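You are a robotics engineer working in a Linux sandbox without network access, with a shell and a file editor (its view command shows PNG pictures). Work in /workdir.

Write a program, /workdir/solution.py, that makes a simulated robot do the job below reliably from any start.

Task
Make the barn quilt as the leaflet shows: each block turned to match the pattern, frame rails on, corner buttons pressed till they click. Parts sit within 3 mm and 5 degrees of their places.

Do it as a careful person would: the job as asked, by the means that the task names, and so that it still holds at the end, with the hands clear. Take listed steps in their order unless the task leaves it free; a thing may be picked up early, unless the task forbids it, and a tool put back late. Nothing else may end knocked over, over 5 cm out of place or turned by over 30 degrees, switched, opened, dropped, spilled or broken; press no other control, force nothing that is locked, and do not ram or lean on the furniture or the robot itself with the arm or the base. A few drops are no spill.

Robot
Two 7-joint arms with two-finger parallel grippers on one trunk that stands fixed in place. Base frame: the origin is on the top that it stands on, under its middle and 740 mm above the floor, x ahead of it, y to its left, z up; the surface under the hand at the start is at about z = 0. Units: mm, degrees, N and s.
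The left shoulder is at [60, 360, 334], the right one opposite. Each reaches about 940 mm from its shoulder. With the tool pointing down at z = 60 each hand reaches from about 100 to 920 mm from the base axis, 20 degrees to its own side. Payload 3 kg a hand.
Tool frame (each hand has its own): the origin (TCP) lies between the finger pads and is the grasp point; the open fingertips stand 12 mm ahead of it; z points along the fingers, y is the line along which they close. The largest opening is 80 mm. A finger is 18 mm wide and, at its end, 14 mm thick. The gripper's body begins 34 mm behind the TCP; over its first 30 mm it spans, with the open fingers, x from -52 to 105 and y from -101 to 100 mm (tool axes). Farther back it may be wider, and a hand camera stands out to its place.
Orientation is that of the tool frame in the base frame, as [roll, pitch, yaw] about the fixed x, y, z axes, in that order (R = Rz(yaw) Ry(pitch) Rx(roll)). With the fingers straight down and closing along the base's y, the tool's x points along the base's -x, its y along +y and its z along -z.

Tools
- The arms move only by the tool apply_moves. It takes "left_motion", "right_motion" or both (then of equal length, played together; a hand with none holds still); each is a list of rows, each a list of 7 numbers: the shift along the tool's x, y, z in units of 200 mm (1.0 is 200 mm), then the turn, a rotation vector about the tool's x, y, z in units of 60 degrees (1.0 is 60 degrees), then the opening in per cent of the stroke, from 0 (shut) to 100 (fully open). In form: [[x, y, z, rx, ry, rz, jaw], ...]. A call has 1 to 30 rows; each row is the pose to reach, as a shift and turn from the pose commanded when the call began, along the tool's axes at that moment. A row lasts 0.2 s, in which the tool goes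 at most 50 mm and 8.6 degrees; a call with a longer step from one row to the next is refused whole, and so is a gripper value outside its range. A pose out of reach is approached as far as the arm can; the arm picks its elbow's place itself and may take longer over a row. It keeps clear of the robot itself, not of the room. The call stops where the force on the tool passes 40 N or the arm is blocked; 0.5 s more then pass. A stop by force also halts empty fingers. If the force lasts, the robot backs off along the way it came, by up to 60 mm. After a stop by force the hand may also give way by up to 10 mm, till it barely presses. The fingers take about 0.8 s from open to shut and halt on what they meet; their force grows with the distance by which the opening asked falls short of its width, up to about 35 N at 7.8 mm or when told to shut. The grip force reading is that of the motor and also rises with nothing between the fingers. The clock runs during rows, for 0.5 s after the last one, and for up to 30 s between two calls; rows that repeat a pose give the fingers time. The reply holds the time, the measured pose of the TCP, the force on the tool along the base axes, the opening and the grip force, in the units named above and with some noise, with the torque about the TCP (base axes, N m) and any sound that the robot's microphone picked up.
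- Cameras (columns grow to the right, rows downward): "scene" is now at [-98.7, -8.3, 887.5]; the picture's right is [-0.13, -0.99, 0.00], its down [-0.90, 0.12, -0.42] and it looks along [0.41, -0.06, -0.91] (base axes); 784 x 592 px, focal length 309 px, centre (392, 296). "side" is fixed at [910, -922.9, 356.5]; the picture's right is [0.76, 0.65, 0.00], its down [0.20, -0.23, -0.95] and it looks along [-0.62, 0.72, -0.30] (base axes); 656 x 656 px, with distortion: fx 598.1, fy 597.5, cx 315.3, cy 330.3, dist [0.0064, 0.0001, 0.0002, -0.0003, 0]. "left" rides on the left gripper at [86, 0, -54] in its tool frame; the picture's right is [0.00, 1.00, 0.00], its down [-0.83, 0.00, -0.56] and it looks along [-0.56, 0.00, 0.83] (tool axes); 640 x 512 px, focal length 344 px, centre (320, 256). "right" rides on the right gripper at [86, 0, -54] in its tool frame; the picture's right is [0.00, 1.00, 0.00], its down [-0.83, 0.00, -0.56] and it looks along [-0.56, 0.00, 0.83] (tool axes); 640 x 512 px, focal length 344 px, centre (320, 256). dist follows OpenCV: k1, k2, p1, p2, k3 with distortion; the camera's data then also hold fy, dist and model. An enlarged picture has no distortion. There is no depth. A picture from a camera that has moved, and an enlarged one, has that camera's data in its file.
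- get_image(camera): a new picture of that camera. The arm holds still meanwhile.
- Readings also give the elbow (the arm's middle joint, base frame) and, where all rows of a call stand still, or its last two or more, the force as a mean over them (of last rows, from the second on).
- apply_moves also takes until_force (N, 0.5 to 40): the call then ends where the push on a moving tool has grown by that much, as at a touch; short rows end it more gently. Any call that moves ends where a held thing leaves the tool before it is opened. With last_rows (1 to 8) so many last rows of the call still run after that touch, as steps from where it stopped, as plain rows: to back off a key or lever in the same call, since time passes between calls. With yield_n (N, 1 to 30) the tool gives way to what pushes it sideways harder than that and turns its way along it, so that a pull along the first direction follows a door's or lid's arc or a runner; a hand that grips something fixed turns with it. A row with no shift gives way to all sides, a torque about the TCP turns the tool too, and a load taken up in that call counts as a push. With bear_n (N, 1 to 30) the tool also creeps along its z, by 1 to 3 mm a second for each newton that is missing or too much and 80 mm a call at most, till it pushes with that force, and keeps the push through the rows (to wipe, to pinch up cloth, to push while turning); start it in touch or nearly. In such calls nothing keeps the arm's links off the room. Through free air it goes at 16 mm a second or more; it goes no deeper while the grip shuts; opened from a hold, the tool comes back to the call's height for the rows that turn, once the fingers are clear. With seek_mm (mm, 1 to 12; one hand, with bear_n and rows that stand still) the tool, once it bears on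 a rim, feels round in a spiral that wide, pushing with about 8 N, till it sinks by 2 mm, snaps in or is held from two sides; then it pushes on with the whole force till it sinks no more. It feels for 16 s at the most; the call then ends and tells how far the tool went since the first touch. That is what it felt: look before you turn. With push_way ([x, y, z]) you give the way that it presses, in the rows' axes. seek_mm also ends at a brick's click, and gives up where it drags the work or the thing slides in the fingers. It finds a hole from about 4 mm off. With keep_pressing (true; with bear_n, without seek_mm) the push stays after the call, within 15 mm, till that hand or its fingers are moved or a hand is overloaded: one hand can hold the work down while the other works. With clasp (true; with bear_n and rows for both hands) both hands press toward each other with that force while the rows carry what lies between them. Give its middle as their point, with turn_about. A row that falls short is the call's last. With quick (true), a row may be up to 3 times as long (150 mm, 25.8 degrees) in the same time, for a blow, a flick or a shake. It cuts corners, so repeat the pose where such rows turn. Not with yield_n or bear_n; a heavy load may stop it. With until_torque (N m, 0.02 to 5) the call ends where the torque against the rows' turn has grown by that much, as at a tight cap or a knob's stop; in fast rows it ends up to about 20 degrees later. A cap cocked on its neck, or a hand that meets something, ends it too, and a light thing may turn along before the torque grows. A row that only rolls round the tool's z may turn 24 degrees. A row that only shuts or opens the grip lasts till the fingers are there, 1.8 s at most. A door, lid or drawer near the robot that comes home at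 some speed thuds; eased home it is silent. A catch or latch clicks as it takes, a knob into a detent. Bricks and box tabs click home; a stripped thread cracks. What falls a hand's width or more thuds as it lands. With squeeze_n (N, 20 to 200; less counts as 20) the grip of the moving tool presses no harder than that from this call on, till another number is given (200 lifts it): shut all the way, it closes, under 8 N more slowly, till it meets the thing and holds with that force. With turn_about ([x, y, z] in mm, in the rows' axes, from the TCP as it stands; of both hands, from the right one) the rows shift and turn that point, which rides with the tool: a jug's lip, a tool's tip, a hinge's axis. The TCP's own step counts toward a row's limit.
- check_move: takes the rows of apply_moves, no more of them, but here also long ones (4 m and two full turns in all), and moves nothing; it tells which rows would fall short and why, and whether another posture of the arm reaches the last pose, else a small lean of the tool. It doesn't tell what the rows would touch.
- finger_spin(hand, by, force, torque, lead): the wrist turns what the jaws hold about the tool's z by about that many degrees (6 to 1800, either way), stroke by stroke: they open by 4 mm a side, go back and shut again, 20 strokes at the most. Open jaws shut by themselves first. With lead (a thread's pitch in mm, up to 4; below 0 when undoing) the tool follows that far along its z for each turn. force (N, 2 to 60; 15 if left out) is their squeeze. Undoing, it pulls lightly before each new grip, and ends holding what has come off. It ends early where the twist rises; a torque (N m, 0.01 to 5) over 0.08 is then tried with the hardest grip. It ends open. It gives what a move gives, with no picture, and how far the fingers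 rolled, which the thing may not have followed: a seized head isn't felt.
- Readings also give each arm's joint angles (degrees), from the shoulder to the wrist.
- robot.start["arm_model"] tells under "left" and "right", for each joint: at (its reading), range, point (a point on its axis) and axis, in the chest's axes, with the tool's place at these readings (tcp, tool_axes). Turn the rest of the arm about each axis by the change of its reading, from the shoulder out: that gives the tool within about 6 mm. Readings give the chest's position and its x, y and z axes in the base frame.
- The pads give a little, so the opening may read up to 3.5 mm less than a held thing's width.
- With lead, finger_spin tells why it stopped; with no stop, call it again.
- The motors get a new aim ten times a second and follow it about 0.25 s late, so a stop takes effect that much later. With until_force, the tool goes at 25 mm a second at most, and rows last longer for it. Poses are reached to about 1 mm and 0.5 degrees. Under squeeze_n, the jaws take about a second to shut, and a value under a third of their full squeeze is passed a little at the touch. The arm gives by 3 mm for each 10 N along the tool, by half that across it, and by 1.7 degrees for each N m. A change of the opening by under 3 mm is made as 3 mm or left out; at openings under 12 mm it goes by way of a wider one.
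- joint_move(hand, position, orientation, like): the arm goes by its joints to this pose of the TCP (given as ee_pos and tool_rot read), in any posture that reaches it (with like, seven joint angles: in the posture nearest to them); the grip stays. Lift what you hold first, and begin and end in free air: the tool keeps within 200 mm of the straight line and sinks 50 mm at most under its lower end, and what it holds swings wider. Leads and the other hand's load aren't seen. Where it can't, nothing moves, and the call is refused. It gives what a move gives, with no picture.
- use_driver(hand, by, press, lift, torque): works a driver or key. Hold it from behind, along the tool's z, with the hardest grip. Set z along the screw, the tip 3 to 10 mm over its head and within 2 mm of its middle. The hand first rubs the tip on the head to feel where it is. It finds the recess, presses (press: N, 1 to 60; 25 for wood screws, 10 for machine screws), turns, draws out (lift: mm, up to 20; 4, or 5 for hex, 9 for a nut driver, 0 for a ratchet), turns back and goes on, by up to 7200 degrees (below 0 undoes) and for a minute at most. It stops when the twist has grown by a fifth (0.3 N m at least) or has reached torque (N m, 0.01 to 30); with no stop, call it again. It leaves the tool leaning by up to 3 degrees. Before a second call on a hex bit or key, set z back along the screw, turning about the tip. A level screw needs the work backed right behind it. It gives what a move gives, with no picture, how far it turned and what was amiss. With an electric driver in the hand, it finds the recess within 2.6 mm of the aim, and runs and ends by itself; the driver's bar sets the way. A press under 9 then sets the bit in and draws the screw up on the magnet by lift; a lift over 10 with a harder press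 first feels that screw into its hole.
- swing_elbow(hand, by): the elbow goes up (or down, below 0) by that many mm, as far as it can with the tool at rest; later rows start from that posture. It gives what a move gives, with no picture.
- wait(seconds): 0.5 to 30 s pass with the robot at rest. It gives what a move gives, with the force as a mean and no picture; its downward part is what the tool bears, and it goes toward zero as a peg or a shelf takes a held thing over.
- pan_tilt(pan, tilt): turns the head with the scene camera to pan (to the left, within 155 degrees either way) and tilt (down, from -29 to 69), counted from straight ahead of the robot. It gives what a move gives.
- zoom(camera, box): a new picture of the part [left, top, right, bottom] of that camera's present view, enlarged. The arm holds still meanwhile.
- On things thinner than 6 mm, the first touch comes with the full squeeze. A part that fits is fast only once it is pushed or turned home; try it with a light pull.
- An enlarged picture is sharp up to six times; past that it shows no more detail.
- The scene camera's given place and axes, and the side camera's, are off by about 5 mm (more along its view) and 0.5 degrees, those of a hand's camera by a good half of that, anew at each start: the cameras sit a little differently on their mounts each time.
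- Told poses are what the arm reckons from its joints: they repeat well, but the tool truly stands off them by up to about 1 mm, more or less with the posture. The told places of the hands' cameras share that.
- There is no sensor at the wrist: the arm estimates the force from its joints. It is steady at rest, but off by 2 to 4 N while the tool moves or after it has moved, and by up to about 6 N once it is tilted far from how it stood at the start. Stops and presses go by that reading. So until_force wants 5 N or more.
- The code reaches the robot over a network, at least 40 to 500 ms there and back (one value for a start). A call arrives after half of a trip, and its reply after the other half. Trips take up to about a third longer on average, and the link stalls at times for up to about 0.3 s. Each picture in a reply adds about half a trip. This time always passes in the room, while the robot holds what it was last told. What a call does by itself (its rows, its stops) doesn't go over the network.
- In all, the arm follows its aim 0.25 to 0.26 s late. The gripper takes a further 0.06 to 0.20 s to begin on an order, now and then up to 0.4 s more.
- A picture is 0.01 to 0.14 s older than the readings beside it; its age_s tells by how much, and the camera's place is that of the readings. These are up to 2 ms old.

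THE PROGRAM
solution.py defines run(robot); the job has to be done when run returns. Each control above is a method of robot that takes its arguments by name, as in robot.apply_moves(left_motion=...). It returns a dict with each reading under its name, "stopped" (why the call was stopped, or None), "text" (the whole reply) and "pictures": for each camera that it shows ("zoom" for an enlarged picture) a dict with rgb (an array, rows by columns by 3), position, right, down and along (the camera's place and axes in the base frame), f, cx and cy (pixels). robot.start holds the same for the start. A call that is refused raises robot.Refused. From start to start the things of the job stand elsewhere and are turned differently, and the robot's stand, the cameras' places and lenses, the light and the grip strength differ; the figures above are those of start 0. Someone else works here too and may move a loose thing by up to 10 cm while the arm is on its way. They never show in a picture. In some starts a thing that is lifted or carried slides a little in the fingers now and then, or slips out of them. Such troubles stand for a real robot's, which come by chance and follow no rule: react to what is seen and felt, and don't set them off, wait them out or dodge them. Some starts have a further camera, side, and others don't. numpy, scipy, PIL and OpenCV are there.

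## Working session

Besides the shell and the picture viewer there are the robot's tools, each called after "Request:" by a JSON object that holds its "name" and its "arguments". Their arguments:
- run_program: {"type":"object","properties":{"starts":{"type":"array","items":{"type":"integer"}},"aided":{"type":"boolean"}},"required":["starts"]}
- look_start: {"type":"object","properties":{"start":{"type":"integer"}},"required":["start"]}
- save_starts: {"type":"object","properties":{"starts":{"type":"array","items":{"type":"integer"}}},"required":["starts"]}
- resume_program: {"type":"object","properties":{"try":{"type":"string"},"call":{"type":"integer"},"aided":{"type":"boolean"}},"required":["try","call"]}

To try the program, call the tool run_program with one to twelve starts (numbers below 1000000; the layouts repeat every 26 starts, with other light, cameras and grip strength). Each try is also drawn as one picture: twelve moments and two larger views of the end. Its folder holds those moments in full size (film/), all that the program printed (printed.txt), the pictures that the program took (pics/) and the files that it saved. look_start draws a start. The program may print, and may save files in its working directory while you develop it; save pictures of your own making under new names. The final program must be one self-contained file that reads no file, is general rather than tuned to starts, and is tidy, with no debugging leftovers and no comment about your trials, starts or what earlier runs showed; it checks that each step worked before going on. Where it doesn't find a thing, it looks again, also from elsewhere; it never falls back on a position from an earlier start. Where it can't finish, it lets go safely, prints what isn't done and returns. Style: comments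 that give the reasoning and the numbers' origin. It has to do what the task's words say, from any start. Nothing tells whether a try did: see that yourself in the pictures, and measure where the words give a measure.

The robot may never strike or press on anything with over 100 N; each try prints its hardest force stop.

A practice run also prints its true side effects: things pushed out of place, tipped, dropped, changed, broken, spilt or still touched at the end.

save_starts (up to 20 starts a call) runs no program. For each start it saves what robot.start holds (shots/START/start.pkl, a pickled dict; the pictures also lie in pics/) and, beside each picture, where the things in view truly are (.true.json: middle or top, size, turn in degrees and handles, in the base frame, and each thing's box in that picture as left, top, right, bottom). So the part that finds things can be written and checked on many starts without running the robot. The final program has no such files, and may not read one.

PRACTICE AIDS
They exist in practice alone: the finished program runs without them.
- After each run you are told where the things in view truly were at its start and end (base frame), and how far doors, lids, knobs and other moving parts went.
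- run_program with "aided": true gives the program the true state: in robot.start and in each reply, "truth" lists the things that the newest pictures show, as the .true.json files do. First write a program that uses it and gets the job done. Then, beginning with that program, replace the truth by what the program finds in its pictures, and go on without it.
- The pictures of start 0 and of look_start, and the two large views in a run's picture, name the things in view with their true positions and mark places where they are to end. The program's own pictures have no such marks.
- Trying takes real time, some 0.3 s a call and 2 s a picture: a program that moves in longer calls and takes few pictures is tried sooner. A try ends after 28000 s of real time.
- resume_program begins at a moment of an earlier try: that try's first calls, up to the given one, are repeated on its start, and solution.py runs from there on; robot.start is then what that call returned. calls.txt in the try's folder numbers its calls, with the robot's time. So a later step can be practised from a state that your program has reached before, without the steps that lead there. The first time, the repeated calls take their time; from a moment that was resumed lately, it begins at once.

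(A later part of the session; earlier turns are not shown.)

View /workdir/dev/a.png

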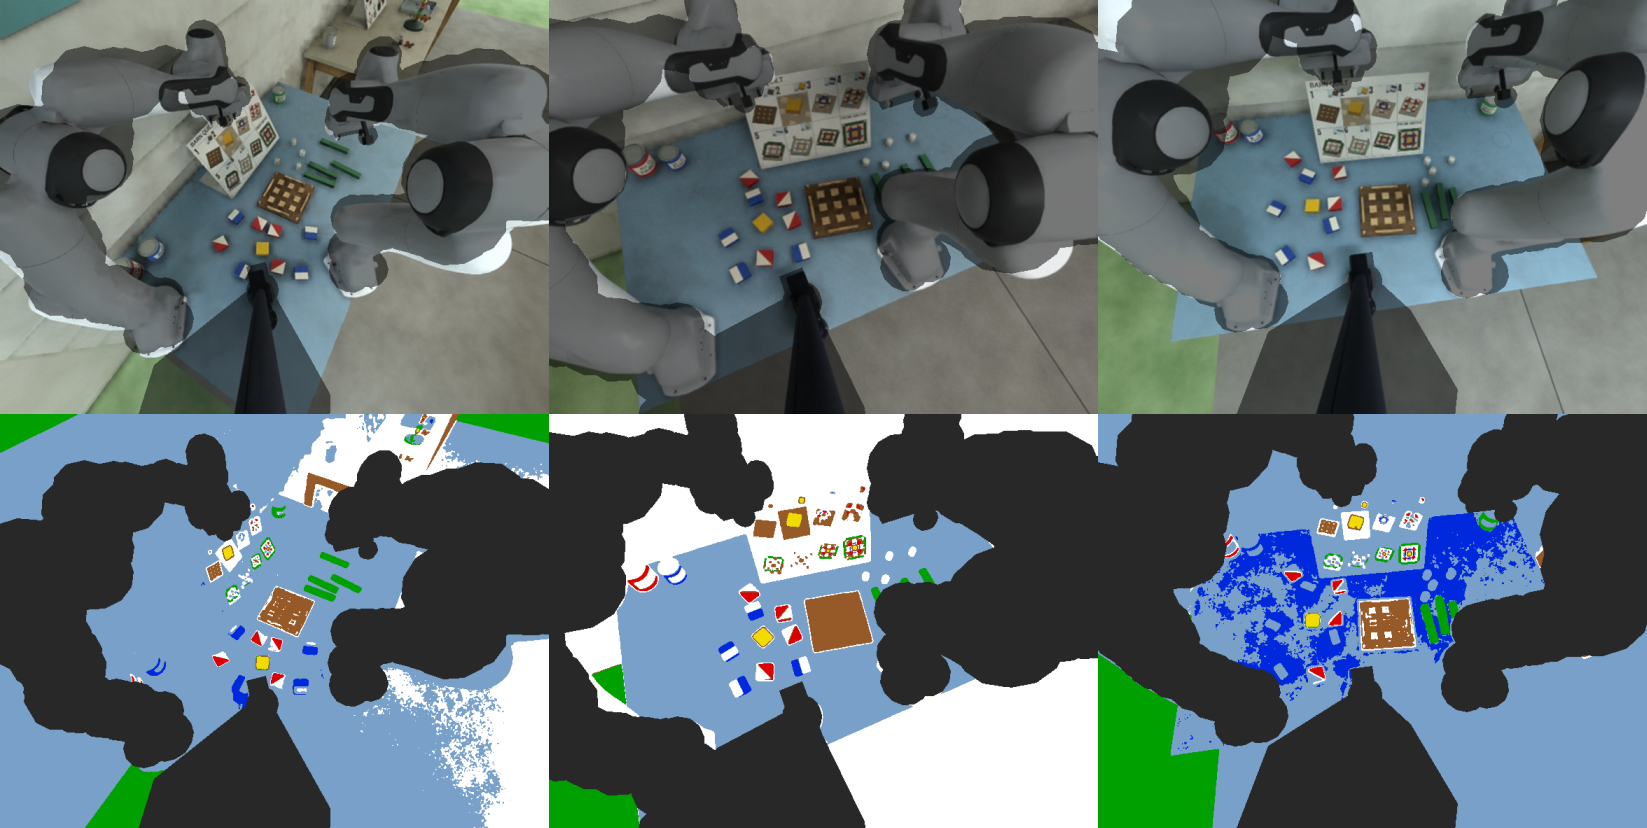

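```bash
cd /workdir; python - <<'E'
import re
s=open('src/d_vision.py').read()
a=s.index('    def follow_table');b=s.index('class View')
s=s[:a]+'''    def follow_table(self, hues):
        """Of the pale colours the table's is the bluest; later pictures only correct it."""
        if self.table_hue is None:
            pale = hues[np.abs(hues).max(1) < 0.42]
            bluish = pale[:, 1] - pale[:, 0]
            self.table_hue = np.median(pale[bluish >= np.percentile(bluish, 88)], 0)
        for _ in range(2):
            table = hues[np.linalg.norm(hues - self.table_hue, axis=1) < 0.08]
            if len(table) > 1500:
                self.table_hue = np.median(table, 0)


'''+s[b:]
open('src/d_vision.py','w').write(s)
s=open('src/e_room.py').read()
s=s.replace('''np.arange(100, 850, 25)[:, None] * POLE_AXIS
    view.hide((pole[:, None] + circle(POLE_RADIUS + 8, 0, sides=8)).reshape(-1, 3))''','''np.arange(100, 790, 25)[:, None] * POLE_AXIS
    view.hide((pole[:, None] + circle(POLE_RADIUS + 5, 0, sides=8)).reshape(-1, 3))''')
a=s.index('        nodes, _ = grid_over(np.array([(-700');b=s.index('        self.leaflet = self.find_leaflet')
s=s[:a]+'''        self.table, self.half = self.find_table(view)
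'''+s[b:]
s=s.replace('''    def find_leaflet(self''','''    @staticmethod
    def find_table(view):
        """The rectangle round the table's colour that lies along most of its visible border.
        Its x axis points across it, to the wall."""
        nodes, _ = grid_over(np.array([(-700, -1100), (1200, 1000)]), 6.0)
        labels = view.labels_at(nodes)
        _, patches, sizes, _ = cv2.connectedComponentsWithStats(opened(labels == TABLE, 5))
        table = (patches > 0) & (sizes[patches, cv2.CC_STAT_AREA] > 300)
        if table.sum() < 5000:
            raise Setback("the table is not to be seen")
        rim = table & (cv2.erode(np.uint8(table), np.ones((3, 3))) == 0)
        true_edge = cv2.dilate(np.uint8((labels != TABLE) & (labels != UNSEEN)), np.ones((3, 3)))[rim] > 0
        yaws = np.arange(-45, 45, 0.5)
        turned = apply(turn(2, -yaws), nodes[rim])[..., :2]
        low, high = turned.min(1, keepdims=True), turned.max(1, keepdims=True)
        k = np.exp(-np.minimum(turned - low, high - turned).min(2) / 8)[:, true_edge].sum(1).argmax()
        middle, half = (low + high)[k, 0] / 2, (high - low)[k, 0] / 2
        T = turn(2, yaws[k]) @ shift(*middle)
        return (T, half) if half[0] < half[1] else (T @ turn(2, -np.copysign(90, yaws[k])), half[::-1])

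    def find_leaflet(self''')
open('src/e_room.py','w').write(s)
E
python dev/t_room.py && python - <<'E'
import cv2,numpy as np
a=cv2.imread('/workdir/dev/a.png');b=cv2.imread('/workdir/dev/b.png');b=cv2.copyMakeBorder(b,0,0,0,a.shape[1]-b.shape[1],0);cv2.imwrite('/workdir/dev/a.png',np.vstack([a[:715],b]))
E
```

```text
0 [ 378. -195.] 44.5 [425. 700.] [ 516. -135.] 7.3 284 -53 64 0.28
1 [ 386. -192.] 45.5 [426. 707.] [449. -37.] -2.5 272 64 68 0.26
2 [ 341. -188.] 0.0 [423. 696.] [ 517. -184.] 2.8 247 4 81 0.22
3 [332. -89.] 0.0 [420. 693.] [479. -97.] -2.6 273 -8 69 0.22
4 [335. -86.] 0.0 [423. 696.] [530. -77.] -6.2 228 9 78 0.23
5 [ 384. -196.] 45.0 [422. 704.] [464. -49.] -15.8 263 47 76 0.24
6 [ 341. -212.] 0.0 [423. 702.] [ 499. -263.] -7.2 265 -51 78 0.18
7 [ 328. -110.] -0.5 [422. 694.] [526. -20.] -5.2 225 92 79 0.19
8 [ 400. -216.] 45.0 [422. 658.] [ 496. -100.] -7.9 271 14 70 0.19
9 [ 365. -176.] 45.0 [418. 728.] [423. -47.] -2.7 285 50 72 0.21
10 [ 320. -200.] 0.0 [414. 684.] [ 462. -130.] -0.4 272 70 66 0.18
11 [ 341. -254.] 0.0 [423. 696.] [ 506. -218.] 6.5 258 36 66 0.21
12 [ 384. -196.] 45.0 [422. 704.] [ 548. -123.] -10.2 256 -65 66 0.23
13 [ 416. -204.] 46.0 [429. 691.] [561. -79.] -5.6 239 -18 66 0.18
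14 [ 362. -179.] 45.0 [422. 711.] [423. -10.] -11.2 260 76 59 0.17
15 [ 278. -239.] 0.0 [420. 693.] [ 455. -196.] -9.9 243 43 86 0.16
16 [ 402. -218.] 44.5 [423. 666.] [462.  -6.] -6.6 232 110 62 0.19
17 [ 338. -101.] 0.0 [426. 699.] [ 494. -157.] 11.8 270 -56 59 0.19
18 [326. -98.] 0.0 [414. 684.] [ 482. -137.] -14.6 258 -39 76 0.21
19 [ 363. -174.] 45.5 [425. 715.] [421.   8.] -0.5 255 86 75 0.24
20 [ 359. -176.] 45.0 [422. 694.] [ 550. -103.] -1.5 235 -84 75 0.24
21 [ 278. -248.] 0.0 [426. 696.] [ 442. -257.] 7.8 262 -9 61 0.21
22 [ 323. -257.] 0.0 [423. 687.] [ 478. -360.] 4.6 268 -103 79 0.21
23 [ 380. -199.] 44.5 [426. 704.] [438. -21.] 8.1 259 87 75 0.21
24 [ 326. -212.] 0.0 [420. 696.] [ 466. -228.] -9.4 280 -16 75 0.23
25 [ 377. -182.] 45.0 [426. 702.] [473. -26.] -5.6 248 42 56 0.25
26 [ 390. -196.] 44.5 [427. 708.] [ 526. -133.] 7.5 285 -50 66 0.22
27 [ 381. -171.] 45.5 [427. 713.] [447. -30.] -2.0 280 52 65 0.22
28 [ 311. -209.] 0.0 [417. 687.] [ 486. -199.] 3.4 242 10 76 0.24
29 [344. -80.] 0.0 [426. 702.] [491. -90.] -2.4 279 -10 65 0.24
```

View /workdir/dev/a.png

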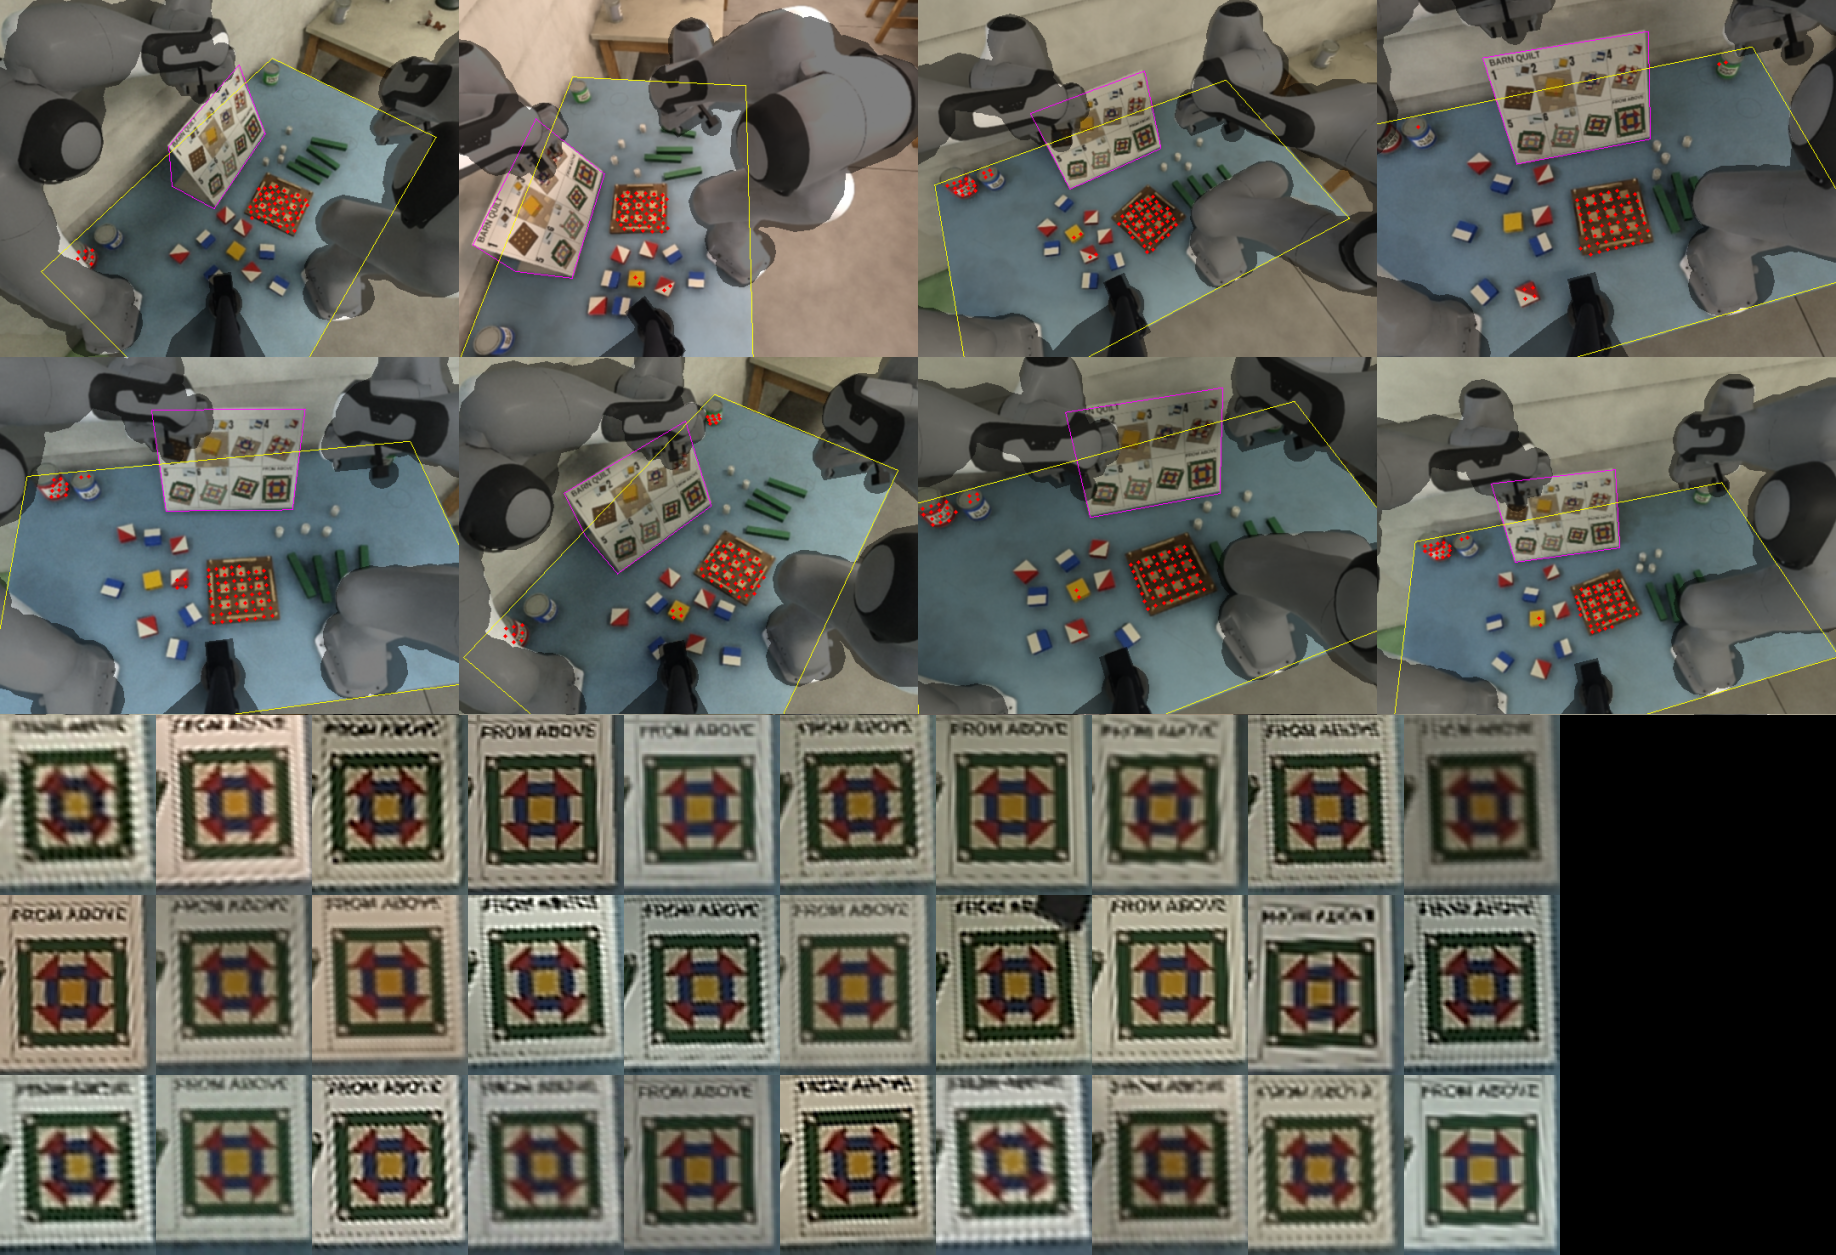

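```bash
cd /workdir; python - <<'E'
s=open('src/e_room.py').read()
a=s.index('        view.hide(apply(self.leaflet, LEAFLET_SOLID))');b=s.index('    def area(self')
s=s[:a]+'''        self.clutter = np.zeros((0, 3))

    def find_clutter(self, view):
        """With the kit hidden in the view: what covers the table both at its surface and 50 mm
        up is some tall thing.  It is kept as the middles of a layer of balls."""
        nodes, tall = grid_over(self.area(25), 8.0)
        for z in (0, 50):
            other = ~np.isin(view.labels_at(nodes + [0, 0, z]), (TABLE, UNSEEN))
            tall &= cv2.blur(np.float32(other), (5, 5)) > 0.55
        self.clutter = nodes[::3, ::3][opened(tall, 4)[::3, ::3] > 0] + [0, 0, 70]

'''+s[b:]
open('src/e_room.py','w').write(s)
E
cat > dev/t_det.py <<'E'
exec(open('/workdir/dev/load.py').read())
NAME={'yellow block':CENTRE,'blue striped block':STRIPED,'red triangle block':TRIANGLE,'green frame rail':RAIL,'white corner button':BUTTON}
def detect(v,room,board):
    v.hide(apply(room.leaflet,LEAFLET_SOLID));fit=find_board(v,board,room.area(90))
    w=v.without([apply(fit.T,s) for s in board.solids()] if fit else []);out=[]
    for k in STEPS:
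        if k is BUTTON: w=w.without([p.corners() for p in out])
        out+=[Part(k,T) for T in find_parts(w,k,room.area(15))]
    return fit,out
def report(tag,fit,parts,truth):
    e=[]
    for t in truth:
        if t['name'] in NAME:
            c=[p for p in parts if p.kind is NAME[t['name']] and gap(p.T,shift(*t['centre']))<25]
            if c: e.append([*(c[0].T[:2,3]-t['centre'][:2]),wrap(yaw_of(c[0].T)-t['yaw'],90) if not c[0].kind.round else 0])
    e=np.array(e) if e else np.zeros((1,3))
    print(tag,[sum(p.kind is k for p in parts) for k in STEPS],'matched',len(e),'mean',e.mean(0),'maxdev',abs(e-e.mean(0)).max(0),'board',fit and (fit.T[:3,3]-truth[0]['centre']+[0,0,14],round(fit.share,2)))
def show(v,fit,parts):
    im=canvas(v)
    for p in parts:
        draw(im,v,p.corners())
        if p.kind.patch is not None: draw(im,v,apply(p.T,p.kind.patch),(0,255,0))
    if fit: draw(im,v,apply(fit.T,SLAB),(0,255,255))
    return im
if __name__=='__main__':
  ims=[]
  for i in (0,1,2,4,5,6,7,8,9,10,11,12):
    cam=Camera();d=pickle.load(open(f'runs/008_start{i}/full.pkl','rb'));v=View(d['pic'],cam);hide_robot(v,postures(d['r']));room=Room(v)
    for n in ('zl','zr'):
        d=pickle.load(open(f'runs/008_start{i}/{n}.pkl','rb'));t0=time.time();v=View(d['pic'],cam);hide_robot(v,postures(d['r']))
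        fit,parts=detect(v,room,Board(np.eye(4)));report(f'{i}{n} {time.time()-t0:.1f}s',fit,parts,d['truth']);ims.append(show(v,fit,parts))
  sheet(ims[:12],4,sc=.6)
  cam=Camera();d=pickle.load(open(f'runs/008_start0/full.pkl','rb'));v=View(d['pic'],cam);hide_robot(v,postures(d['r']));room=Room(v)
  def hv(n,cam):
      d=pickle.load(open(f'runs/005_start0/{n}.pkl','rb'));v=View(d['pic'],cam);hide_robot(v,postures(d['r']),'right');hide_fingers(v,d['r']['right_width']);return v,d
  for names in (['board0','board1','board2','board3','board4'],['board2','board3'],['board1','board3'],['board0','board2','board4']):
      cam=Camera();b=Board(flat(345,-240,-33));ok=calibrate(cam,[hv(n,cam)[0] for n in names],b)
      s=step_of(cam.mount);print(ok,s[:3],np.degrees(s[3:]),b.T[:3,3],yaw_of(b.T),[ (Fit(hv(n,cam)[0],b.T,b.outlines(),doubt([3,3,3],[1,1,2])).T[:3,3]-b.T[:3,3]) for n in ('board0','board1','board2','board3','board4')])
  cam=Camera();b=Board(flat(345,-240,-33));calibrate(cam,[hv(n,cam)[0] for n in ['board0','board1','board2','board3','board4']],b);pickle.dump(cam.__dict__,open('dev/cam0.pkl','wb'))
  ims=[]
  for n in 'board0 board2 board3 board4 block_over block_near block_grip rail_over rail_near button_over button_near button_held'.split():
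      t0=time.time();v,d=hv(n,cam);fit,parts=detect(v,room,b);report(f'{n} {time.time()-t0:.1f}s',fit,parts,d['truth']);ims.append(show(v,fit,parts))
  sheet(ims,4,'dev/b.png',.73)
E
python dev/t_det.py
```

```text
0zl 0.6s [1, 4, 4, 0, 2] matched 10 mean [ 0.94 -3.79 -0.4 ] maxdev [0.9  1.57 0.78] board (array([ 1.34, -4.9 ,  1.43]), np.float64(0.85))
0zr 0.7s [1, 1, 2, 4, 4] matched 10 mean [-0.06 -4.74 -0.31] maxdev [1.43 1.39 0.51] board (array([ 1.31, -4.89,  1.53]), np.float64(0.82))
1zl 0.5s [1, 4, 4, 0, 2] matched 10 mean [ 6.05 -0.93  0.08] maxdev [3.33 1.27 0.55] board (array([ 6.31, -1.21,  5.11]), np.float64(0.82))
1zr 0.7s [1, 2, 2, 2, 4] matched 9 mean [ 7.86 -1.12  0.08] maxdev [3.57 1.18 0.4 ] board (array([ 6.06, -0.99,  5.76]), np.float64(0.82))
2zl 0.5s [1, 4, 4, 1, 2] matched 12 mean [7.14 7.36 0.02] maxdev [1.15 1.28 0.62] board (array([6.41, 6.39, 4.72]), np.float64(0.91))
2zr 0.5s [0, 0, 2, 2, 4] matched 6 mean [6.94 6.74 0.03] maxdev [0.36 0.57 0.68] board (array([6.47, 6.34, 4.82]), np.float64(0.92))
4zl 0.6s [1, 4, 4, 2, 4] matched 13 mean [6.31 8.72 0.3 ] maxdev [2.12 1.83 0.51] board (array([5.72, 7.99, 3.8 ]), np.float64(0.9))
4zr 0.5s [0, 0, 0, 4, 4] matched 6 mean [7.72 8.49 0.35] maxdev [0.77 0.57 0.35] board (array([6.  , 7.88, 3.55]), np.float64(0.92))
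5zl 0.5s [1, 4, 4, 1, 2] matched 11 mean [ 5.7  -3.38 -0.15] maxdev [1.01 1.14 0.54] board (array([ 6.28, -3.77,  1.09]), np.float64(0.85))
5zr 0.5s [1, 2, 2, 4, 4] matched 11 mean [ 5.61 -3.8  -0.21] maxdev [0.79 1.04 0.42] board (array([ 6.15, -3.65,  1.44]), np.float64(0.84))
6zl 0.3s [1, 4, 4, 0, 3] matched 11 mean [ 9.76 -5.55 -0.3 ] maxdev [2.13 4.28 0.48] board (array([ 6.64, -5.37,  7.44]), np.float64(0.9))
6zr 0.3s [0, 0, 2, 2, 3] matched 6 mean [ 8.92 -7.47 -0.28] maxdev [1.76 2.37 0.31] board (array([ 6.43, -5.36,  8.06]), np.float64(0.92))
7zl 0.5s [1, 4, 4, 2, 4] matched 13 mean [-2.   -8.25 -0.16] maxdev [0.78 1.37 0.46] board (array([-1.7 , -7.84,  2.34]), np.float64(0.87))
7zr 0.3s [0, 0, 0, 4, 5] matched 6 mean [-2.49 -8.02 -0.2 ] maxdev [0.4  0.74 0.46] board (array([-1.95, -7.86,  2.75]), np.float64(0.87))
8zl 0.4s [1, 4, 4, 0, 3] matched 10 mean [-5.59  0.26 -0.09] maxdev [1.61 1.34 0.45] board (array([-4.43, -0.3 , -0.41]), np.float64(0.84))
8zr 0.5s [1, 2, 2, 2, 4] matched 9 mean [-6.31  0.79 -0.1 ] maxdev [1.43 1.6  0.6 ] board (array([-4.38, -0.25, -0.43]), np.float64(0.81))
9zl 0.6s [1, 3, 4, 1, 2] matched 10 mean [ 1.66 -0.17 -0.32] maxdev [3.04 1.97 0.64] board (array([ 2.04, -1.87, -0.02]), np.float64(0.85))
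9zr 0.6s [1, 1, 1, 2, 4] matched 7 mean [ 0.07 -0.44 -0.2 ] maxdev [1.96 2.2  0.4 ] board (array([ 1.95, -1.81,  0.07]), np.float64(0.86))
10zl 0.5s [1, 4, 4, 0, 3] matched 10 mean [-7.4  -2.36  0.06] maxdev [2.7  4.02 0.62] board (array([-4.11, -0.82, -2.95]), np.float64(0.91))
10zr 0.4s [0, 1, 2, 1, 3] matched 6 mean [-7.25  0.35  0.05] maxdev [1.95 2.5  0.51] board (array([-3.97, -0.91, -3.14]), np.float64(0.91))
11zl 0.4s [1, 4, 4, 0, 1] matched 10 mean [ 9.2  -2.37 -0.  ] maxdev [1.13 1.8  0.43] board (array([ 8.09, -2.3 ,  4.77]), np.float64(0.86))
11zr 0.4s [0, 1, 3, 1, 3] matched 7 mean [ 8.98 -2.82  0.12] maxdev [0.77 1.33 0.35] board (array([ 7.77, -2.13,  5.3 ]), np.float64(0.89))
12zl 0.6s [1, 4, 4, 1, 2] matched 11 mean [ 4.3 -0.4  0.1] maxdev [1.49 0.9  0.59] board (array([ 5.52, -0.67,  2.65]), np.float64(0.83))
12zr 0.7s [1, 1, 2, 4, 4] matched 10 mean [ 5.71 -1.23  0.18] maxdev [3.11 1.64 0.48] board (array([ 5.37, -0.52,  3.11]), np.float64(0.79))
True [-0.19 -1.53  6.5 ] [-0.31 -0.03 -0.02] [ 337.79 -248.54    0.  ] -35.400488731286295 [array([0.24, 0.25, 0.15]), array([-0.04, -0.28,  0.45]), array([ 0.16, -0.03,  0.22]), array([-0.08,  0.16,  0.36]), array([-0.89, -0.3 ,  0.05])]
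True [-0.31 -0.85  6.64] [-0.05 -0.   -0.  ] [ 337.76 -248.47    0.  ] -35.43500800390713 [array([0.03, 0.19, 0.32]), array([-0.07, -0.46,  0.54]), array([-0.08,  0.1 ,  0.44]), array([ 0.06, -0.11,  0.55]), array([-1.41, -0.53,  0.13])]
True [ 0.04 -0.94  6.8 ] [-0.07  0.01  0.01] [ 337.4  -248.65    0.  ] -35.43449693411017 [array([0.47, 0.77, 0.15]), array([-0.01, -0.02,  0.36]), array([0.59, 0.56, 0.27]), array([ 0.04, -0.06,  0.38]), array([-1.18,  0.05, -0.04])]
True [-1.2  -1.42  6.29] [-0.26  0.01 -0.03] [ 337.5 -249.3    0. ] -35.37605774445881 [array([0.33, 0.12, 0.38]), array([ 0.9 , -0.15,  0.68]), array([-0.24,  0.12,  0.45]), array([1.09, 1.2 , 0.58]), array([-0.47, -0.36,  0.31])]
board0 0.4s [0, 0, 0, 1, 4] matched 3 mean [-2.59  0.16 -0.14] maxdev [0.98 2.29 0.28] board (array([ 0.02, -0.27,  0.21]), np.float64(0.85))
board2 0.5s [0, 0, 0, 3, 4] matched 5 mean [-3.    0.19  0.24] maxdev [1.28 1.71 0.55] board (array([-0.04, -0.58,  0.18]), np.float64(0.92))
board3 0.3s [1, 4, 3, 0, 0] matched 8 mean [ 2.33 -3.56 -0.85] maxdev [2.22 2.47 1.32] board (array([-0.29, -0.37,  0.32]), np.float64(0.91))
board4 0.5s [0, 0, 2, 2, 2] matched 5 mean [-1.16 -1.33  0.01] maxdev [2.22 2.45 0.34] board (array([-1.09, -0.83,  0.02]), np.float64(0.9))
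block_over 0.3s [1, 1, 3, 0, 0] matched 5 mean [ 0.06 -3.31 -0.1 ] maxdev [2.13 2.25 0.51] board None
block_near 0.2s [0, 0, 2, 0, 0] matched 2 mean [-1.83 -3.43 -0.3 ] maxdev [1.71 1.64 0.58] board None
block_grip 0.2s [0, 0, 1, 0, 0] matched 1 mean [-0.33 -1.21 -0.03] maxdev [0. 0. 0.] board None
rail_over 0.6s [0, 0, 0, 3, 4] matched 2 mean [ 0.41 -0.22 -0.09] maxdev [0.82 0.29 0.18] board None
rail_near 0.3s [0, 0, 0, 1, 0] matched 1 mean [-0.44 -0.15  0.15] maxdev [0. 0. 0.] board None
button_over 0.2s [0, 0, 0, 0, 4] matched 2 mean [-0.95 -1.98  0.  ] maxdev [0.64 0.53 0.  ] board None
button_near 0.2s [0, 0, 0, 0, 4] matched 2 mean [-2.19 -1.52  0.  ] maxdev [1.8  2.68 0.  ] board None
button_held 0.3s [0, 0, 0, 0, 4] matched 2 mean [-1.11 -0.87  0.  ] maxdev [1.13 1.48 0.  ] board None
```

View /workdir/dev/b.png

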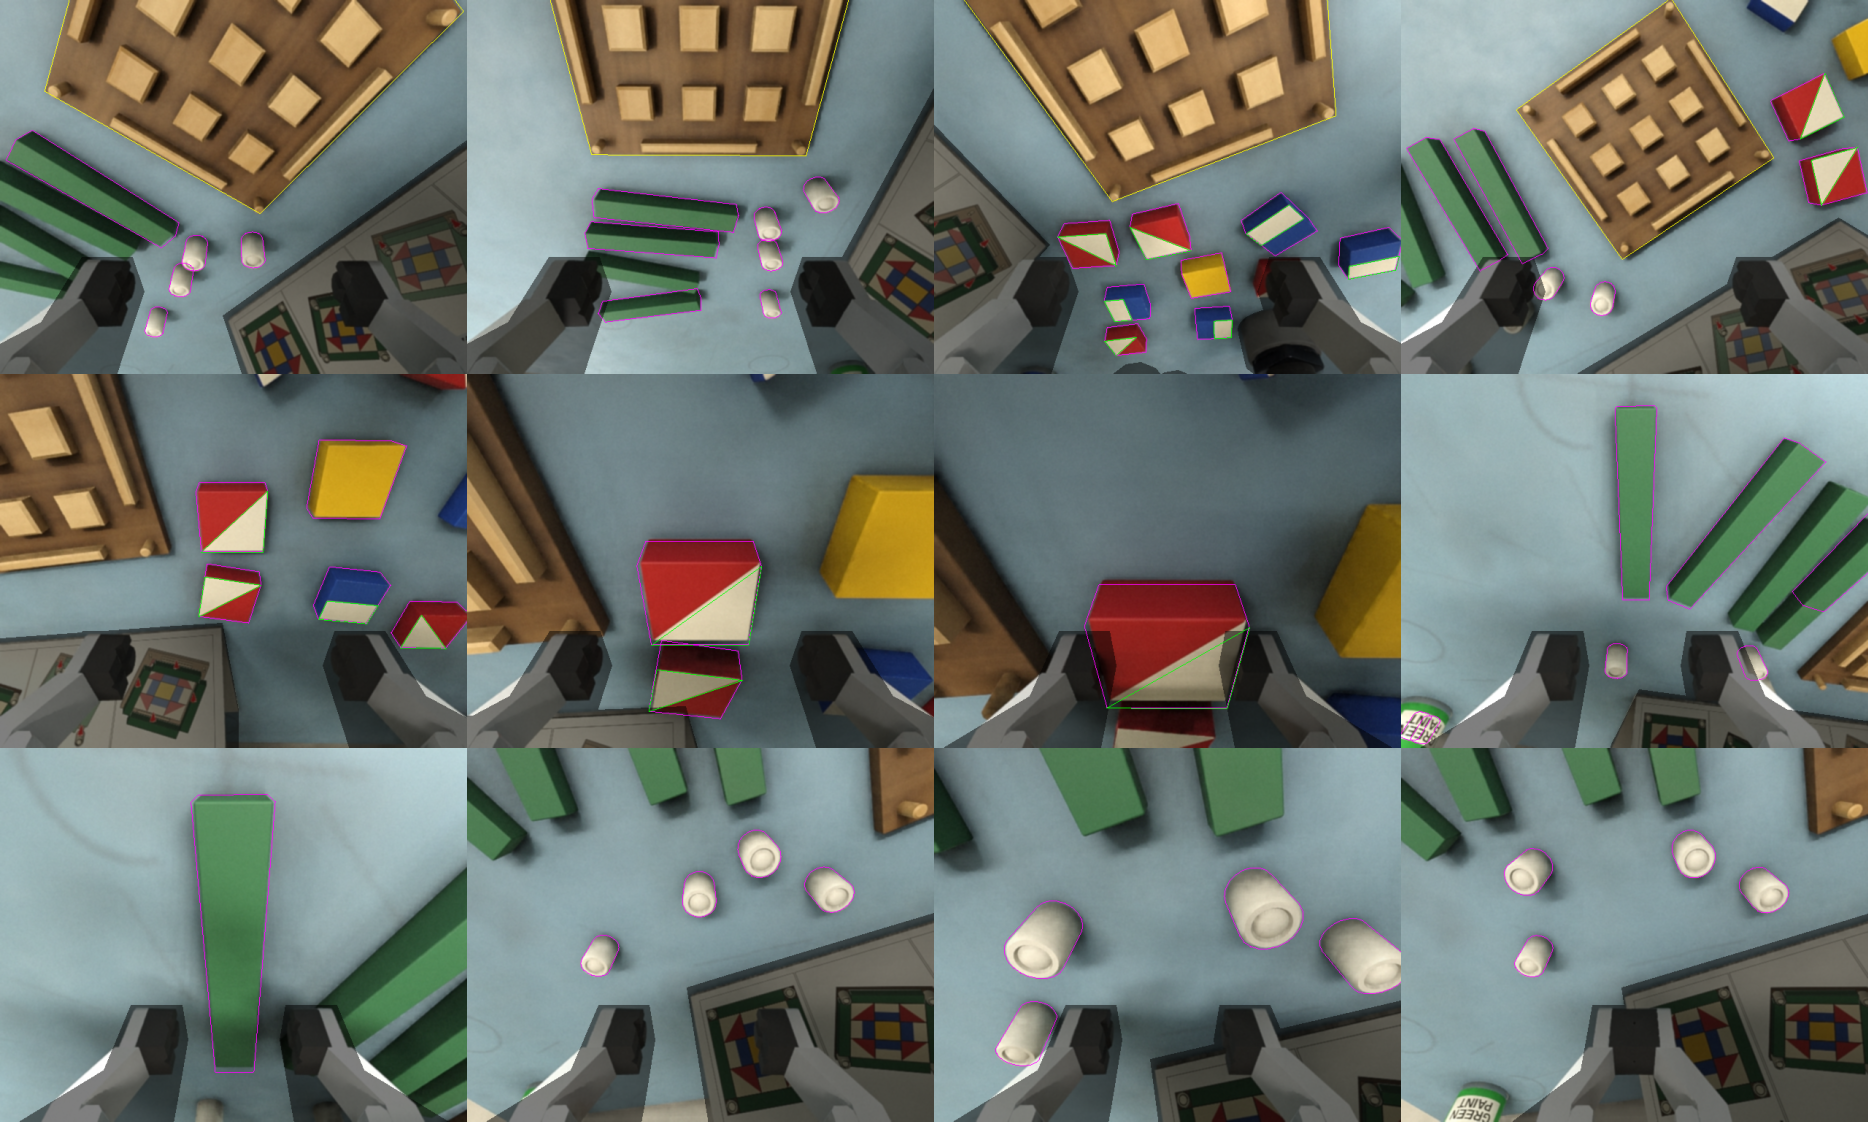

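```bash
cd /workdir; cat > dev/t2.py <<'E'
__name__='x';exec(open('/workdir/dev/t_det.py').read())
cam=Camera();cam.__dict__.update(pickle.load(open('dev/cam0.pkl','rb')))
def hv(n,cam):
      d=pickle.load(open(f'runs/005_start0/{n}.pkl','rb'));v=View(d['pic'],cam);hide_robot(v,postures(d['r']),'right');hide_fingers(v,d['r']['right_width']);return v,d
d=pickle.load(open(f'runs/008_start0/full.pkl','rb'));v=View(d['pic'],Camera());hide_robot(v,postures(d['r']));room=Room(v)
b=Board(flat(337.8,-248.5,-35.4))
for n in 'board3 board4 block_over block_near rail_over rail_near button_over button_near'.split():
    v,d=hv(n,cam);fit,parts=detect(v,room,b)
    for p in parts:
        f=Fit(v,p.T,p.kind.outlines,doubt([10,10,10],[.1,.1,5]),(4,3,2,1));t=min(d['truth'],key=lambda t:gap(f.T,shift(*t['centre'])))
        if f.spread[2]<2.5 and f.share>.7: print(n,p.kind.name,f.T[:3,3]-[*t['centre'][:2],0],round(f.share,2),f.spread[:3])
# board thickness: bottom edge on its own
for n in 'block_over block_held block_near button_over rail_over board4'.split():
    v,d=hv(n,cam);f=Fit(v,b.T,b.outlines()[1:],doubt([1,1,1],[.1,.1,.2]))
    out=[]
    for th in np.arange(7,14.1,1):
        e=Edges(v,f.T,[(box_corners(100,100,8-th,8),classes(WOOD),classes(TABLE))],4);m=e.misfit(f.T)[0][e.points[:,2]<8.01-th]
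        out.append(np.median(m) if len(m) else np.nan)
    print(n,f.T[:3,3],np.array(out))
E
python dev/t2.py
```

```text
board3 yellow block [-0.55  0.25 -3.06] 1.0 [0.48 2.69 1.94]
board3 blue striped block [ 0.45 -0.29 -2.37] 0.82 [0.59 4.77 2.42]
board3 blue striped block [-0.15 -0.31 -3.28] 0.95 [1.44 0.45 1.34]
board3 blue striped block [-0.59 -0.03 -3.32] 0.77 [2.31 1.16 1.53]
board3 blue striped block [ 0.24 -0.77 -2.71] 0.82 [1.27 3.53 2.22]
board3 red triangle block [-0.14 -0.38 -3.56] 0.76 [0.59 1.43 1.52]
board3 red triangle block [-0.43 -0.18 -3.5 ] 0.88 [0.91 1.77 1.71]
board4 red triangle block [-1.49 -0.58 -4.09] 0.82 [0.58 1.44 1.95]
board4 frame rail [-1.11 -2.68 -4.13] 1.0 [0.89 1.25 1.78]
board4 frame rail [-1.29 -1.26 -3.67] 0.98 [0.61 0.83 1.52]
block_over yellow block [ 0.24 -0.   -4.09] 1.0 [0.23 0.39 0.71]
block_over blue striped block [ 0.77 -0.56 -3.43] 0.8 [0.95 0.87 1.14]
block_over red triangle block [ 0.86 -0.84 -3.85] 0.74 [0.42 0.16 0.87]
block_over red triangle block [ 0.74  0.35 -3.91] 0.86 [1.6  1.49 1.38]
block_over red triangle block [ 0.38 -0.35 -3.74] 0.85 [1.13 0.33 1.29]
block_near red triangle block [ 0.44 -0.81 -3.77] 0.75 [0.21 0.09 0.24]
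block_near red triangle block [ 0.07 -0.22 -3.69] 0.78 [0.85 0.27 0.52]
rail_over frame rail [-0.46  0.33 -3.41] 1.0 [0.24 0.12 0.91]
rail_over frame rail [-0.31  0.81 -3.45] 1.0 [0.22 0.44 0.67]
rail_over frame rail [-44.6  -45.19  -3.99] 0.84 [10.    2.06  1.84]
rail_near frame rail [-0.38 -0.02 -3.32] 0.98 [0.1  0.07 0.25]
button_over corner button [-46.95  19.96  -4.92] 0.79 [0.48 0.98 2.41]
button_over corner button [-0.03 -0.54 -3.61] 0.77 [1.13 0.62 2.39]
button_over corner button [ 93.85 -47.38  -0.55] 0.82 [2.3  0.33 2.35]
button_over corner button [ 0.08 -1.12 -2.03] 0.89 [0.27 1.38 1.95]
button_near corner button [-0.04 -1.36 -2.27] 0.76 [0.29 1.1  1.  ]
button_near corner button [-1.53  0.82 -2.35] 0.92 [0.67 0.21 0.67]
button_near corner button [  4.69 -62.59  -2.9 ] 1.0 [0.19 0.4  0.65]
button_near corner button [75.19  9.8  -0.68] 0.83 [1.5  0.27 0.87]
block_over [ 338.28 -248.51    0.52] [ 2.72  2.04  1.34  0.76  0.09 -0.52 -1.08 -1.75]
block_held [ 338.07 -248.57    0.62] [ 2.68  1.96  1.31  0.69  0.09 -0.52 -1.03 -1.72]
block_near [ 338.02 -248.64    0.66] [ 8.1   7.16  5.23  3.23  1.58 -0.25 -1.96 -3.85]
button_over [ 338.29 -249.15   -0.63] [ 0.91 -0.24 -1.34 -2.58 -3.67 -4.8  -5.9  -7.01]
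rail_over [ 337.7  -247.81    1.45] [ 5.48  4.55  3.26  2.04  0.89 -0.39 -1.64 -2.8 ]
board4 [ 336.87 -248.88    0.42] [nan nan nan nan nan nan nan nan]
```

```bash
cd /workdir; sed -i 's/^BOARD_HALF, BOARD_TOP = 100.0, 8.0/BOARD_HALF, BOARD_TOP = 100.0, 12.0/; s/^STUD_HALF, STUD_TOP = 13.0, 20.0 /STUD_HALF, STUD_TOP = 13.0, 24.0 /; s/^QUILT_TOP = 28.0 /QUILT_TOP = 32.0 /' src/b_kit.py
python - <<'E'
s=open('/workdir/src/e_room.py').read()
s=s.replace("lattice((-13 - spare, 13 + spare), (-spare, 34 + spare), (-30, -45))]","lattice((-11 - spare, 13 + spare), (5 - spare, 40 + spare), (-30, -45))]").replace("root = np.r_[pad[pad[:, 2] < 0], ","root = np.r_[pad[pad[:, 2] < 0] * [1, 1, 0.3], ")
open('/workdir/src/e_room.py','w').write(s)
E
python dev/t_det.py | tail -16 | cut -c1-150; cat > dev/t3.py <<'E'
__name__='x';exec(open('/workdir/dev/t_det.py').read())
cam=Camera();cam.__dict__.update(pickle.load(open('dev/cam0.pkl','rb')))
def hv(n,cam):
      d=pickle.load(open(f'runs/005_start0/{n}.pkl','rb'));v=View(d['pic'],cam);hide_robot(v,postures(d['r']),'right');hide_fingers(v,d['r']['right_width']);return v,d
d=pickle.load(open(f'runs/008_start0/full.pkl','rb'));v=View(d['pic'],Camera());hide_robot(v,postures(d['r']));room=Room(v)
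b=Board(flat(337.8,-248.5,-35.4))
obs=[]
for n in 'button_near button_grip button_over'.split():
    v,d=hv(n,cam);obs+=[(v,p.T) for p in detect(v,room,b)[1] if p.kind is BUTTON]
res=[]
for r,H,c,cb in itertools.product((11.8,12,12.2),(30,31,32),(1,2,3),(0.5,1.5)):
    co=np.r_[circle(r,cb,H-c,sides=24),circle(r-cb,0,sides=24),circle(r-c,H,sides=24)];o=[(co,classes(WHITE),classes(TABLE))];m=[]
    for v,T in obs:
        f=Fit(v,T,o,doubt([5,5,.01],[.01,.01,.01]),(2,));m.append(Edges(v,f.T,o,2).misfit(f.T)[0])
    m=np.concatenate(m);res.append((np.log1p((m/.5)**2).mean().round(3),r,H,c,cb,len(m)))
for r in sorted(res)[:6]: print(r)
ims=[]
for n,k in (('block_held',TRIANGLE),('rail_held',RAIL)):
    v,d=hv(n[:-4]+'grip',cam);tool=v.told@inverse(CAMERA);r=d['r'];T=pose(r['right_ee_pos'],Rotation.from_euler('xyz',r['right_tool_rot'],degrees=True).as_matrix());print('tool',step_of(inverse(T)@tool))
    p=min([p for p in detect(v,room,b)[1] if p.kind is k],key=lambda p:gap(p.T,T));G=inverse(T)@p.T;print(n,'on table',G[:3,3],r['right_ee_pos'])
    for nn in (n,n+'2'):
        v,d=hv(nn,cam);r=d['r'];T=pose(r['right_ee_pos'],Rotation.from_euler('xyz',r['right_tool_rot'],degrees=True).as_matrix())
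        f=Fit(v,T@G,k.outlines,doubt([3,3,3],[3,3,3]));G2=inverse(T)@f.T;print(nn,G2[:3,3],np.degrees(step_of(inverse(G)@G2)[3:]),f.share,f.spread[:3],np.degrees(f.spread[3:]))
    im=canvas(v);draw(im,v,apply(f.T,k.corners));ims.append(im)
v,d=hv('button_near',cam);im=canvas(v);ims.append(im)
for p in detect(v,room,b)[1]: draw(im,v,p.corners())
sheet(ims,3)
E
python dev/t3.py
```

```text
True [-0.26  1.24  3.43] [-0.06  0.02 -0.06] [ 337.88 -248.42   -0.  ] -35.348902578815384 [array([-0.13,  0.17,  0.15]), array([ 0.11, -0.01,  0.33])
True [-0.31  1.2   3.37] [-0.09 -0.   -0.  ] [ 337.77 -248.47    0.  ] -35.44204727263433 [array([0.02, 0.21, 0.21]), array([0.28, 0.06, 0.38]), array
True [-0.41  0.88  3.32] [-0.1  -0.    0.01] [ 337.99 -248.68    0.  ] -35.442778481125195 [array([-0.45,  0.33,  0.07]), array([-0.02, -0.02,  0.3 ])
True [-0.07  1.08  3.16] [-0.04  0.05 -0.05] [ 337.55 -247.98   -0.  ] -35.34185661108847 [array([-0.17,  0.04,  0.29]), array([-0.  , -0.54,  0.5 ]),
board0 0.5s [0, 0, 0, 1, 4] matched 3 mean [ 0.31 -0.95 -0.08] maxdev [0.96 0.68 0.16] board (array([-0.24, -0.24,  0.15]), np.float64(0.85))
board2 0.5s [0, 0, 0, 4, 4] matched 6 mean [-0.36 -1.24  0.02] maxdev [1.3  0.65 0.51] board (array([-0.33, -0.36,  0.18]), np.float64(0.92))
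board3 0.3s [1, 4, 3, 0, 0] matched 8 mean [-0.21 -0.69 -0.32] maxdev [0.42 0.65 0.87] board (array([-0.15, -0.59,  0.29]), np.float64(0.91))
board4 0.4s [0, 0, 2, 2, 2] matched 5 mean [-0.02 -0.63  0.04] maxdev [0.25 0.44 0.47] board (array([ 0.1 , -0.24, -0.51]), np.float64(0.9))
block_over 0.2s [1, 1, 3, 0, 0] matched 5 mean [ 0.3  -0.61 -0.16] maxdev [0.36 0.34 0.26] board None
block_near 0.2s [1, 0, 2, 0, 0] matched 3 mean [ 0.08 -0.25 -0.09] maxdev [0.45 0.38 0.15] board None
block_grip 0.1s [0, 0, 1, 0, 0] matched 1 mean [ 0.19 -0.25  0.  ] maxdev [0. 0. 0.] board None
rail_over 0.4s [0, 0, 0, 4, 1] matched 4 mean [-0.52  0.59 -0.05] maxdev [0.12 0.7  0.42] board None
rail_near 0.2s [0, 0, 0, 1, 0] matched 1 mean [-0.35  0.15  0.2 ] maxdev [0. 0. 0.] board None
button_over 0.1s [0, 0, 0, 0, 4] matched 2 mean [-0.09 -0.31  0.  ] maxdev [0.05 0.24 0.  ] board None
button_near 0.1s [0, 0, 0, 0, 4] matched 2 mean [-0.06  0.38  0.  ] maxdev [0.29 0.32 0.  ] board None
button_held 0.2s [0, 0, 0, 0, 4] matched 2 mean [-0.02 -0.1   0.  ] maxdev [0.27 0.25 0.  ] board None
(np.float64(0.699), 12, 32, 2, 1.5, 396)
(np.float64(0.773), 12, 31, 1, 1.5, 394)
(np.float64(0.81), 12.2, 32, 3, 0.5, 392)
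(np.float64(0.83), 12, 31, 1, 0.5, 395)
(np.float64(0.831), 12, 32, 2, 0.5, 398)
(np.float64(0.878), 12.2, 31, 2, 0.5, 390)
tool [ 0.16 -0.41 -0.7   0.   -0.    0.  ]
block_held on table [ 0.1  -0.55 22.  ] [252.8, -94.8, 22.0]
block_held [-0.37 -0.47 21.64] [-0.19 -0.27 -0.29] 0.6111111111111112 [0.27 0.38 0.21] [0.9  0.38 0.83]
block_held2 [-0.52 -0.53 21.72] [-0.53 -0.31 -0.58] 0.6018518518518519 [0.28 0.39 0.22] [0.91 0.37 0.86]
tool [-0.04 -0.19 -0.42  0.   -0.    0.  ]
rail_held on table [-0.12 -0.46 21.6 ] [584.8, -510.9, 21.6]
rail_held [-0.28 -0.82 21.96] [-0.06  0.21 -0.02] 0.8461538461538461 [0.08 0.61 0.31] [2.06 0.31 0.07]
rail_held2 [ 1.11 -0.44 27.58] [-0.16  0.3  -0.15] 0.8352941176470589 [0.08 0.45 0.17] [1.48 0.16 0.09]
```

```bash
cd /workdir; python - <<'E'
exec(open('/workdir/dev/load.py').read())
o=[]
for i in range(30):
    s=pickle.load(open(f'shots/{i}/start.pkl','rb'))
    for h in SIGNS:
        T=pose(s[h+'_ee_pos'],Rotation.from_euler('xyz',s[h+'_tool_rot'],degrees=True).as_matrix());p=s['pictures'][h]
        C=pose(p['position'],Rotation.from_matrix(np.c_[p['right'],p['down'],p['along']]).as_matrix());d=step_of(inverse(CAMERA)@inverse(T)@C);o.append([*(inverse(T)@C)[:3,3],*np.degrees(d[3:]),p['f'],*T[:3,3],heading(T)])
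o=np.array(o);print(o[:,:7].mean(0),o[:,:7].std(0));print(o[::2,7:].min(0),o[::2,7:].max(0),o[1::2,7:].min(0),o[1::2,7:].max(0))
print([k for k in s if k!='pictures'])
for h,q in (('right',[-155,0,0,-115,0,115,0]),('right',[-150,-10,0,-125,0,115,0]),('left',[-25,-55,0,-150,0,95,20])): print(tool_at(h,np.array(q,float))[:3,3],link_frames(h,np.array(q,float))[4,:3,3])
E
grep -h -i -m3 -E "short|reach" runs/007_start3/printed.txt | cut -c1-600; python - <<'E'
import pickle
d=pickle.load(open('/workdir/runs/005_start0/rail_held2.pkl','rb'))['r'];print(d['text']);print(list(d))
E
```

```text
[ 86.21  -0.01 -54.63  -0.21   0.    -0.   344.4 ] [0.48 0.43 0.64 0.06 0.05 0.05 0.  ]
[ 479.4 -101.8  238.6   -0.1] [655.5  79.6 348.3   0.1] [ 303.9 -564.8  240.7   -0.1] [ 573.1 -359.4  348.1    0.3]
['stopped', 'text', 'time_s', 'left_ee_pos', 'left_tool_rot', 'left_contact_force', 'left_moment', 'left_width', 'left_grip_force', 'left_joint angles', 'left_elbow', 'right_ee_pos', 'right_tool_rot', 'right_contact_force', 'right_moment', 'right_width', 'right_grip_force', 'right_joint angles', 'right_elbow', 'chest position', 'chest axes', 'head pan, tilt', 'arm_model']
[-441.54 -593.87  355.48] [ -14.77 -394.87  650.  ]
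[-370.64 -608.63  365.01] [  37.16 -373.19  659.53]
[301.26 247.5  424.55] [-131.71  449.4   582.83]
yend az0 z-60 row 2 (row 2: the arm would meet the robot's body; short by 112.0 mm and 0.0 degrees
yend az0 z-20 row 2 (row 2: the arm would meet the robot's body; short by 107.0 mm and 0.0 degrees
yend az0 z20 row 2 (row 2: the arm would meet the robot's body; short by 107.0 mm and 0.0 degrees
time_s: 47.9
left_ee_pos: [400.2, 119.3, 330.1]
left_tool_rot: [180.0, -0.2, 150.0]
left_contact_force: [0.7, 0.2, -1.1]
left_moment: [0.1, 0.04, -0.04]
left_width: 80.1
left_grip_force: 0.1
left_joint angles: [33.4, -22.5, 1.7, 142.4, 0.8, 60.3, 4.6]
left_elbow: [21.1, 382.0, 658.1]
right_ee_pos: [585.2, -510.9, 140.1]
right_tool_rot: [-180.0, 0.1, -112.9]
right_contact_force: [-0.7, 0.0, 0.0]
right_moment: [0.13, -0.23, -0.15]
right_width: 22.9
right_grip_force: 35.3
right_joint angles: [-18.5, 16.7, 2.4, 128.1, -1.0, 35.2, -82.5]
right_elbow: [221.8, -409.9, 612.9]
right joints allow a turn about the tool's z of: [240.0, -160.0]
chest position: [-0.1, -0.2, 333.9]
chest axes: [[1.0, 0.0, 0.0], [0.0, 1.0, 0.0], [0.0, 0.0, 1.0]]
head pan, tilt: [-7.7, 65.3]
['stopped', 'text', 'time_s', 'left_ee_pos', 'left_tool_rot', 'left_contact_force', 'left_moment', 'left_width', 'left_grip_force', 'left_joint angles', 'left_elbow', 'right_ee_pos', 'right_tool_rot', 'right_contact_force', 'right_moment', 'right_width', 'right_grip_force', 'right_joint angles', 'right_elbow', "right joints allow a turn about the tool's z of", 'chest position', 'chest axes', 'head pan, tilt', 'truth']
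```

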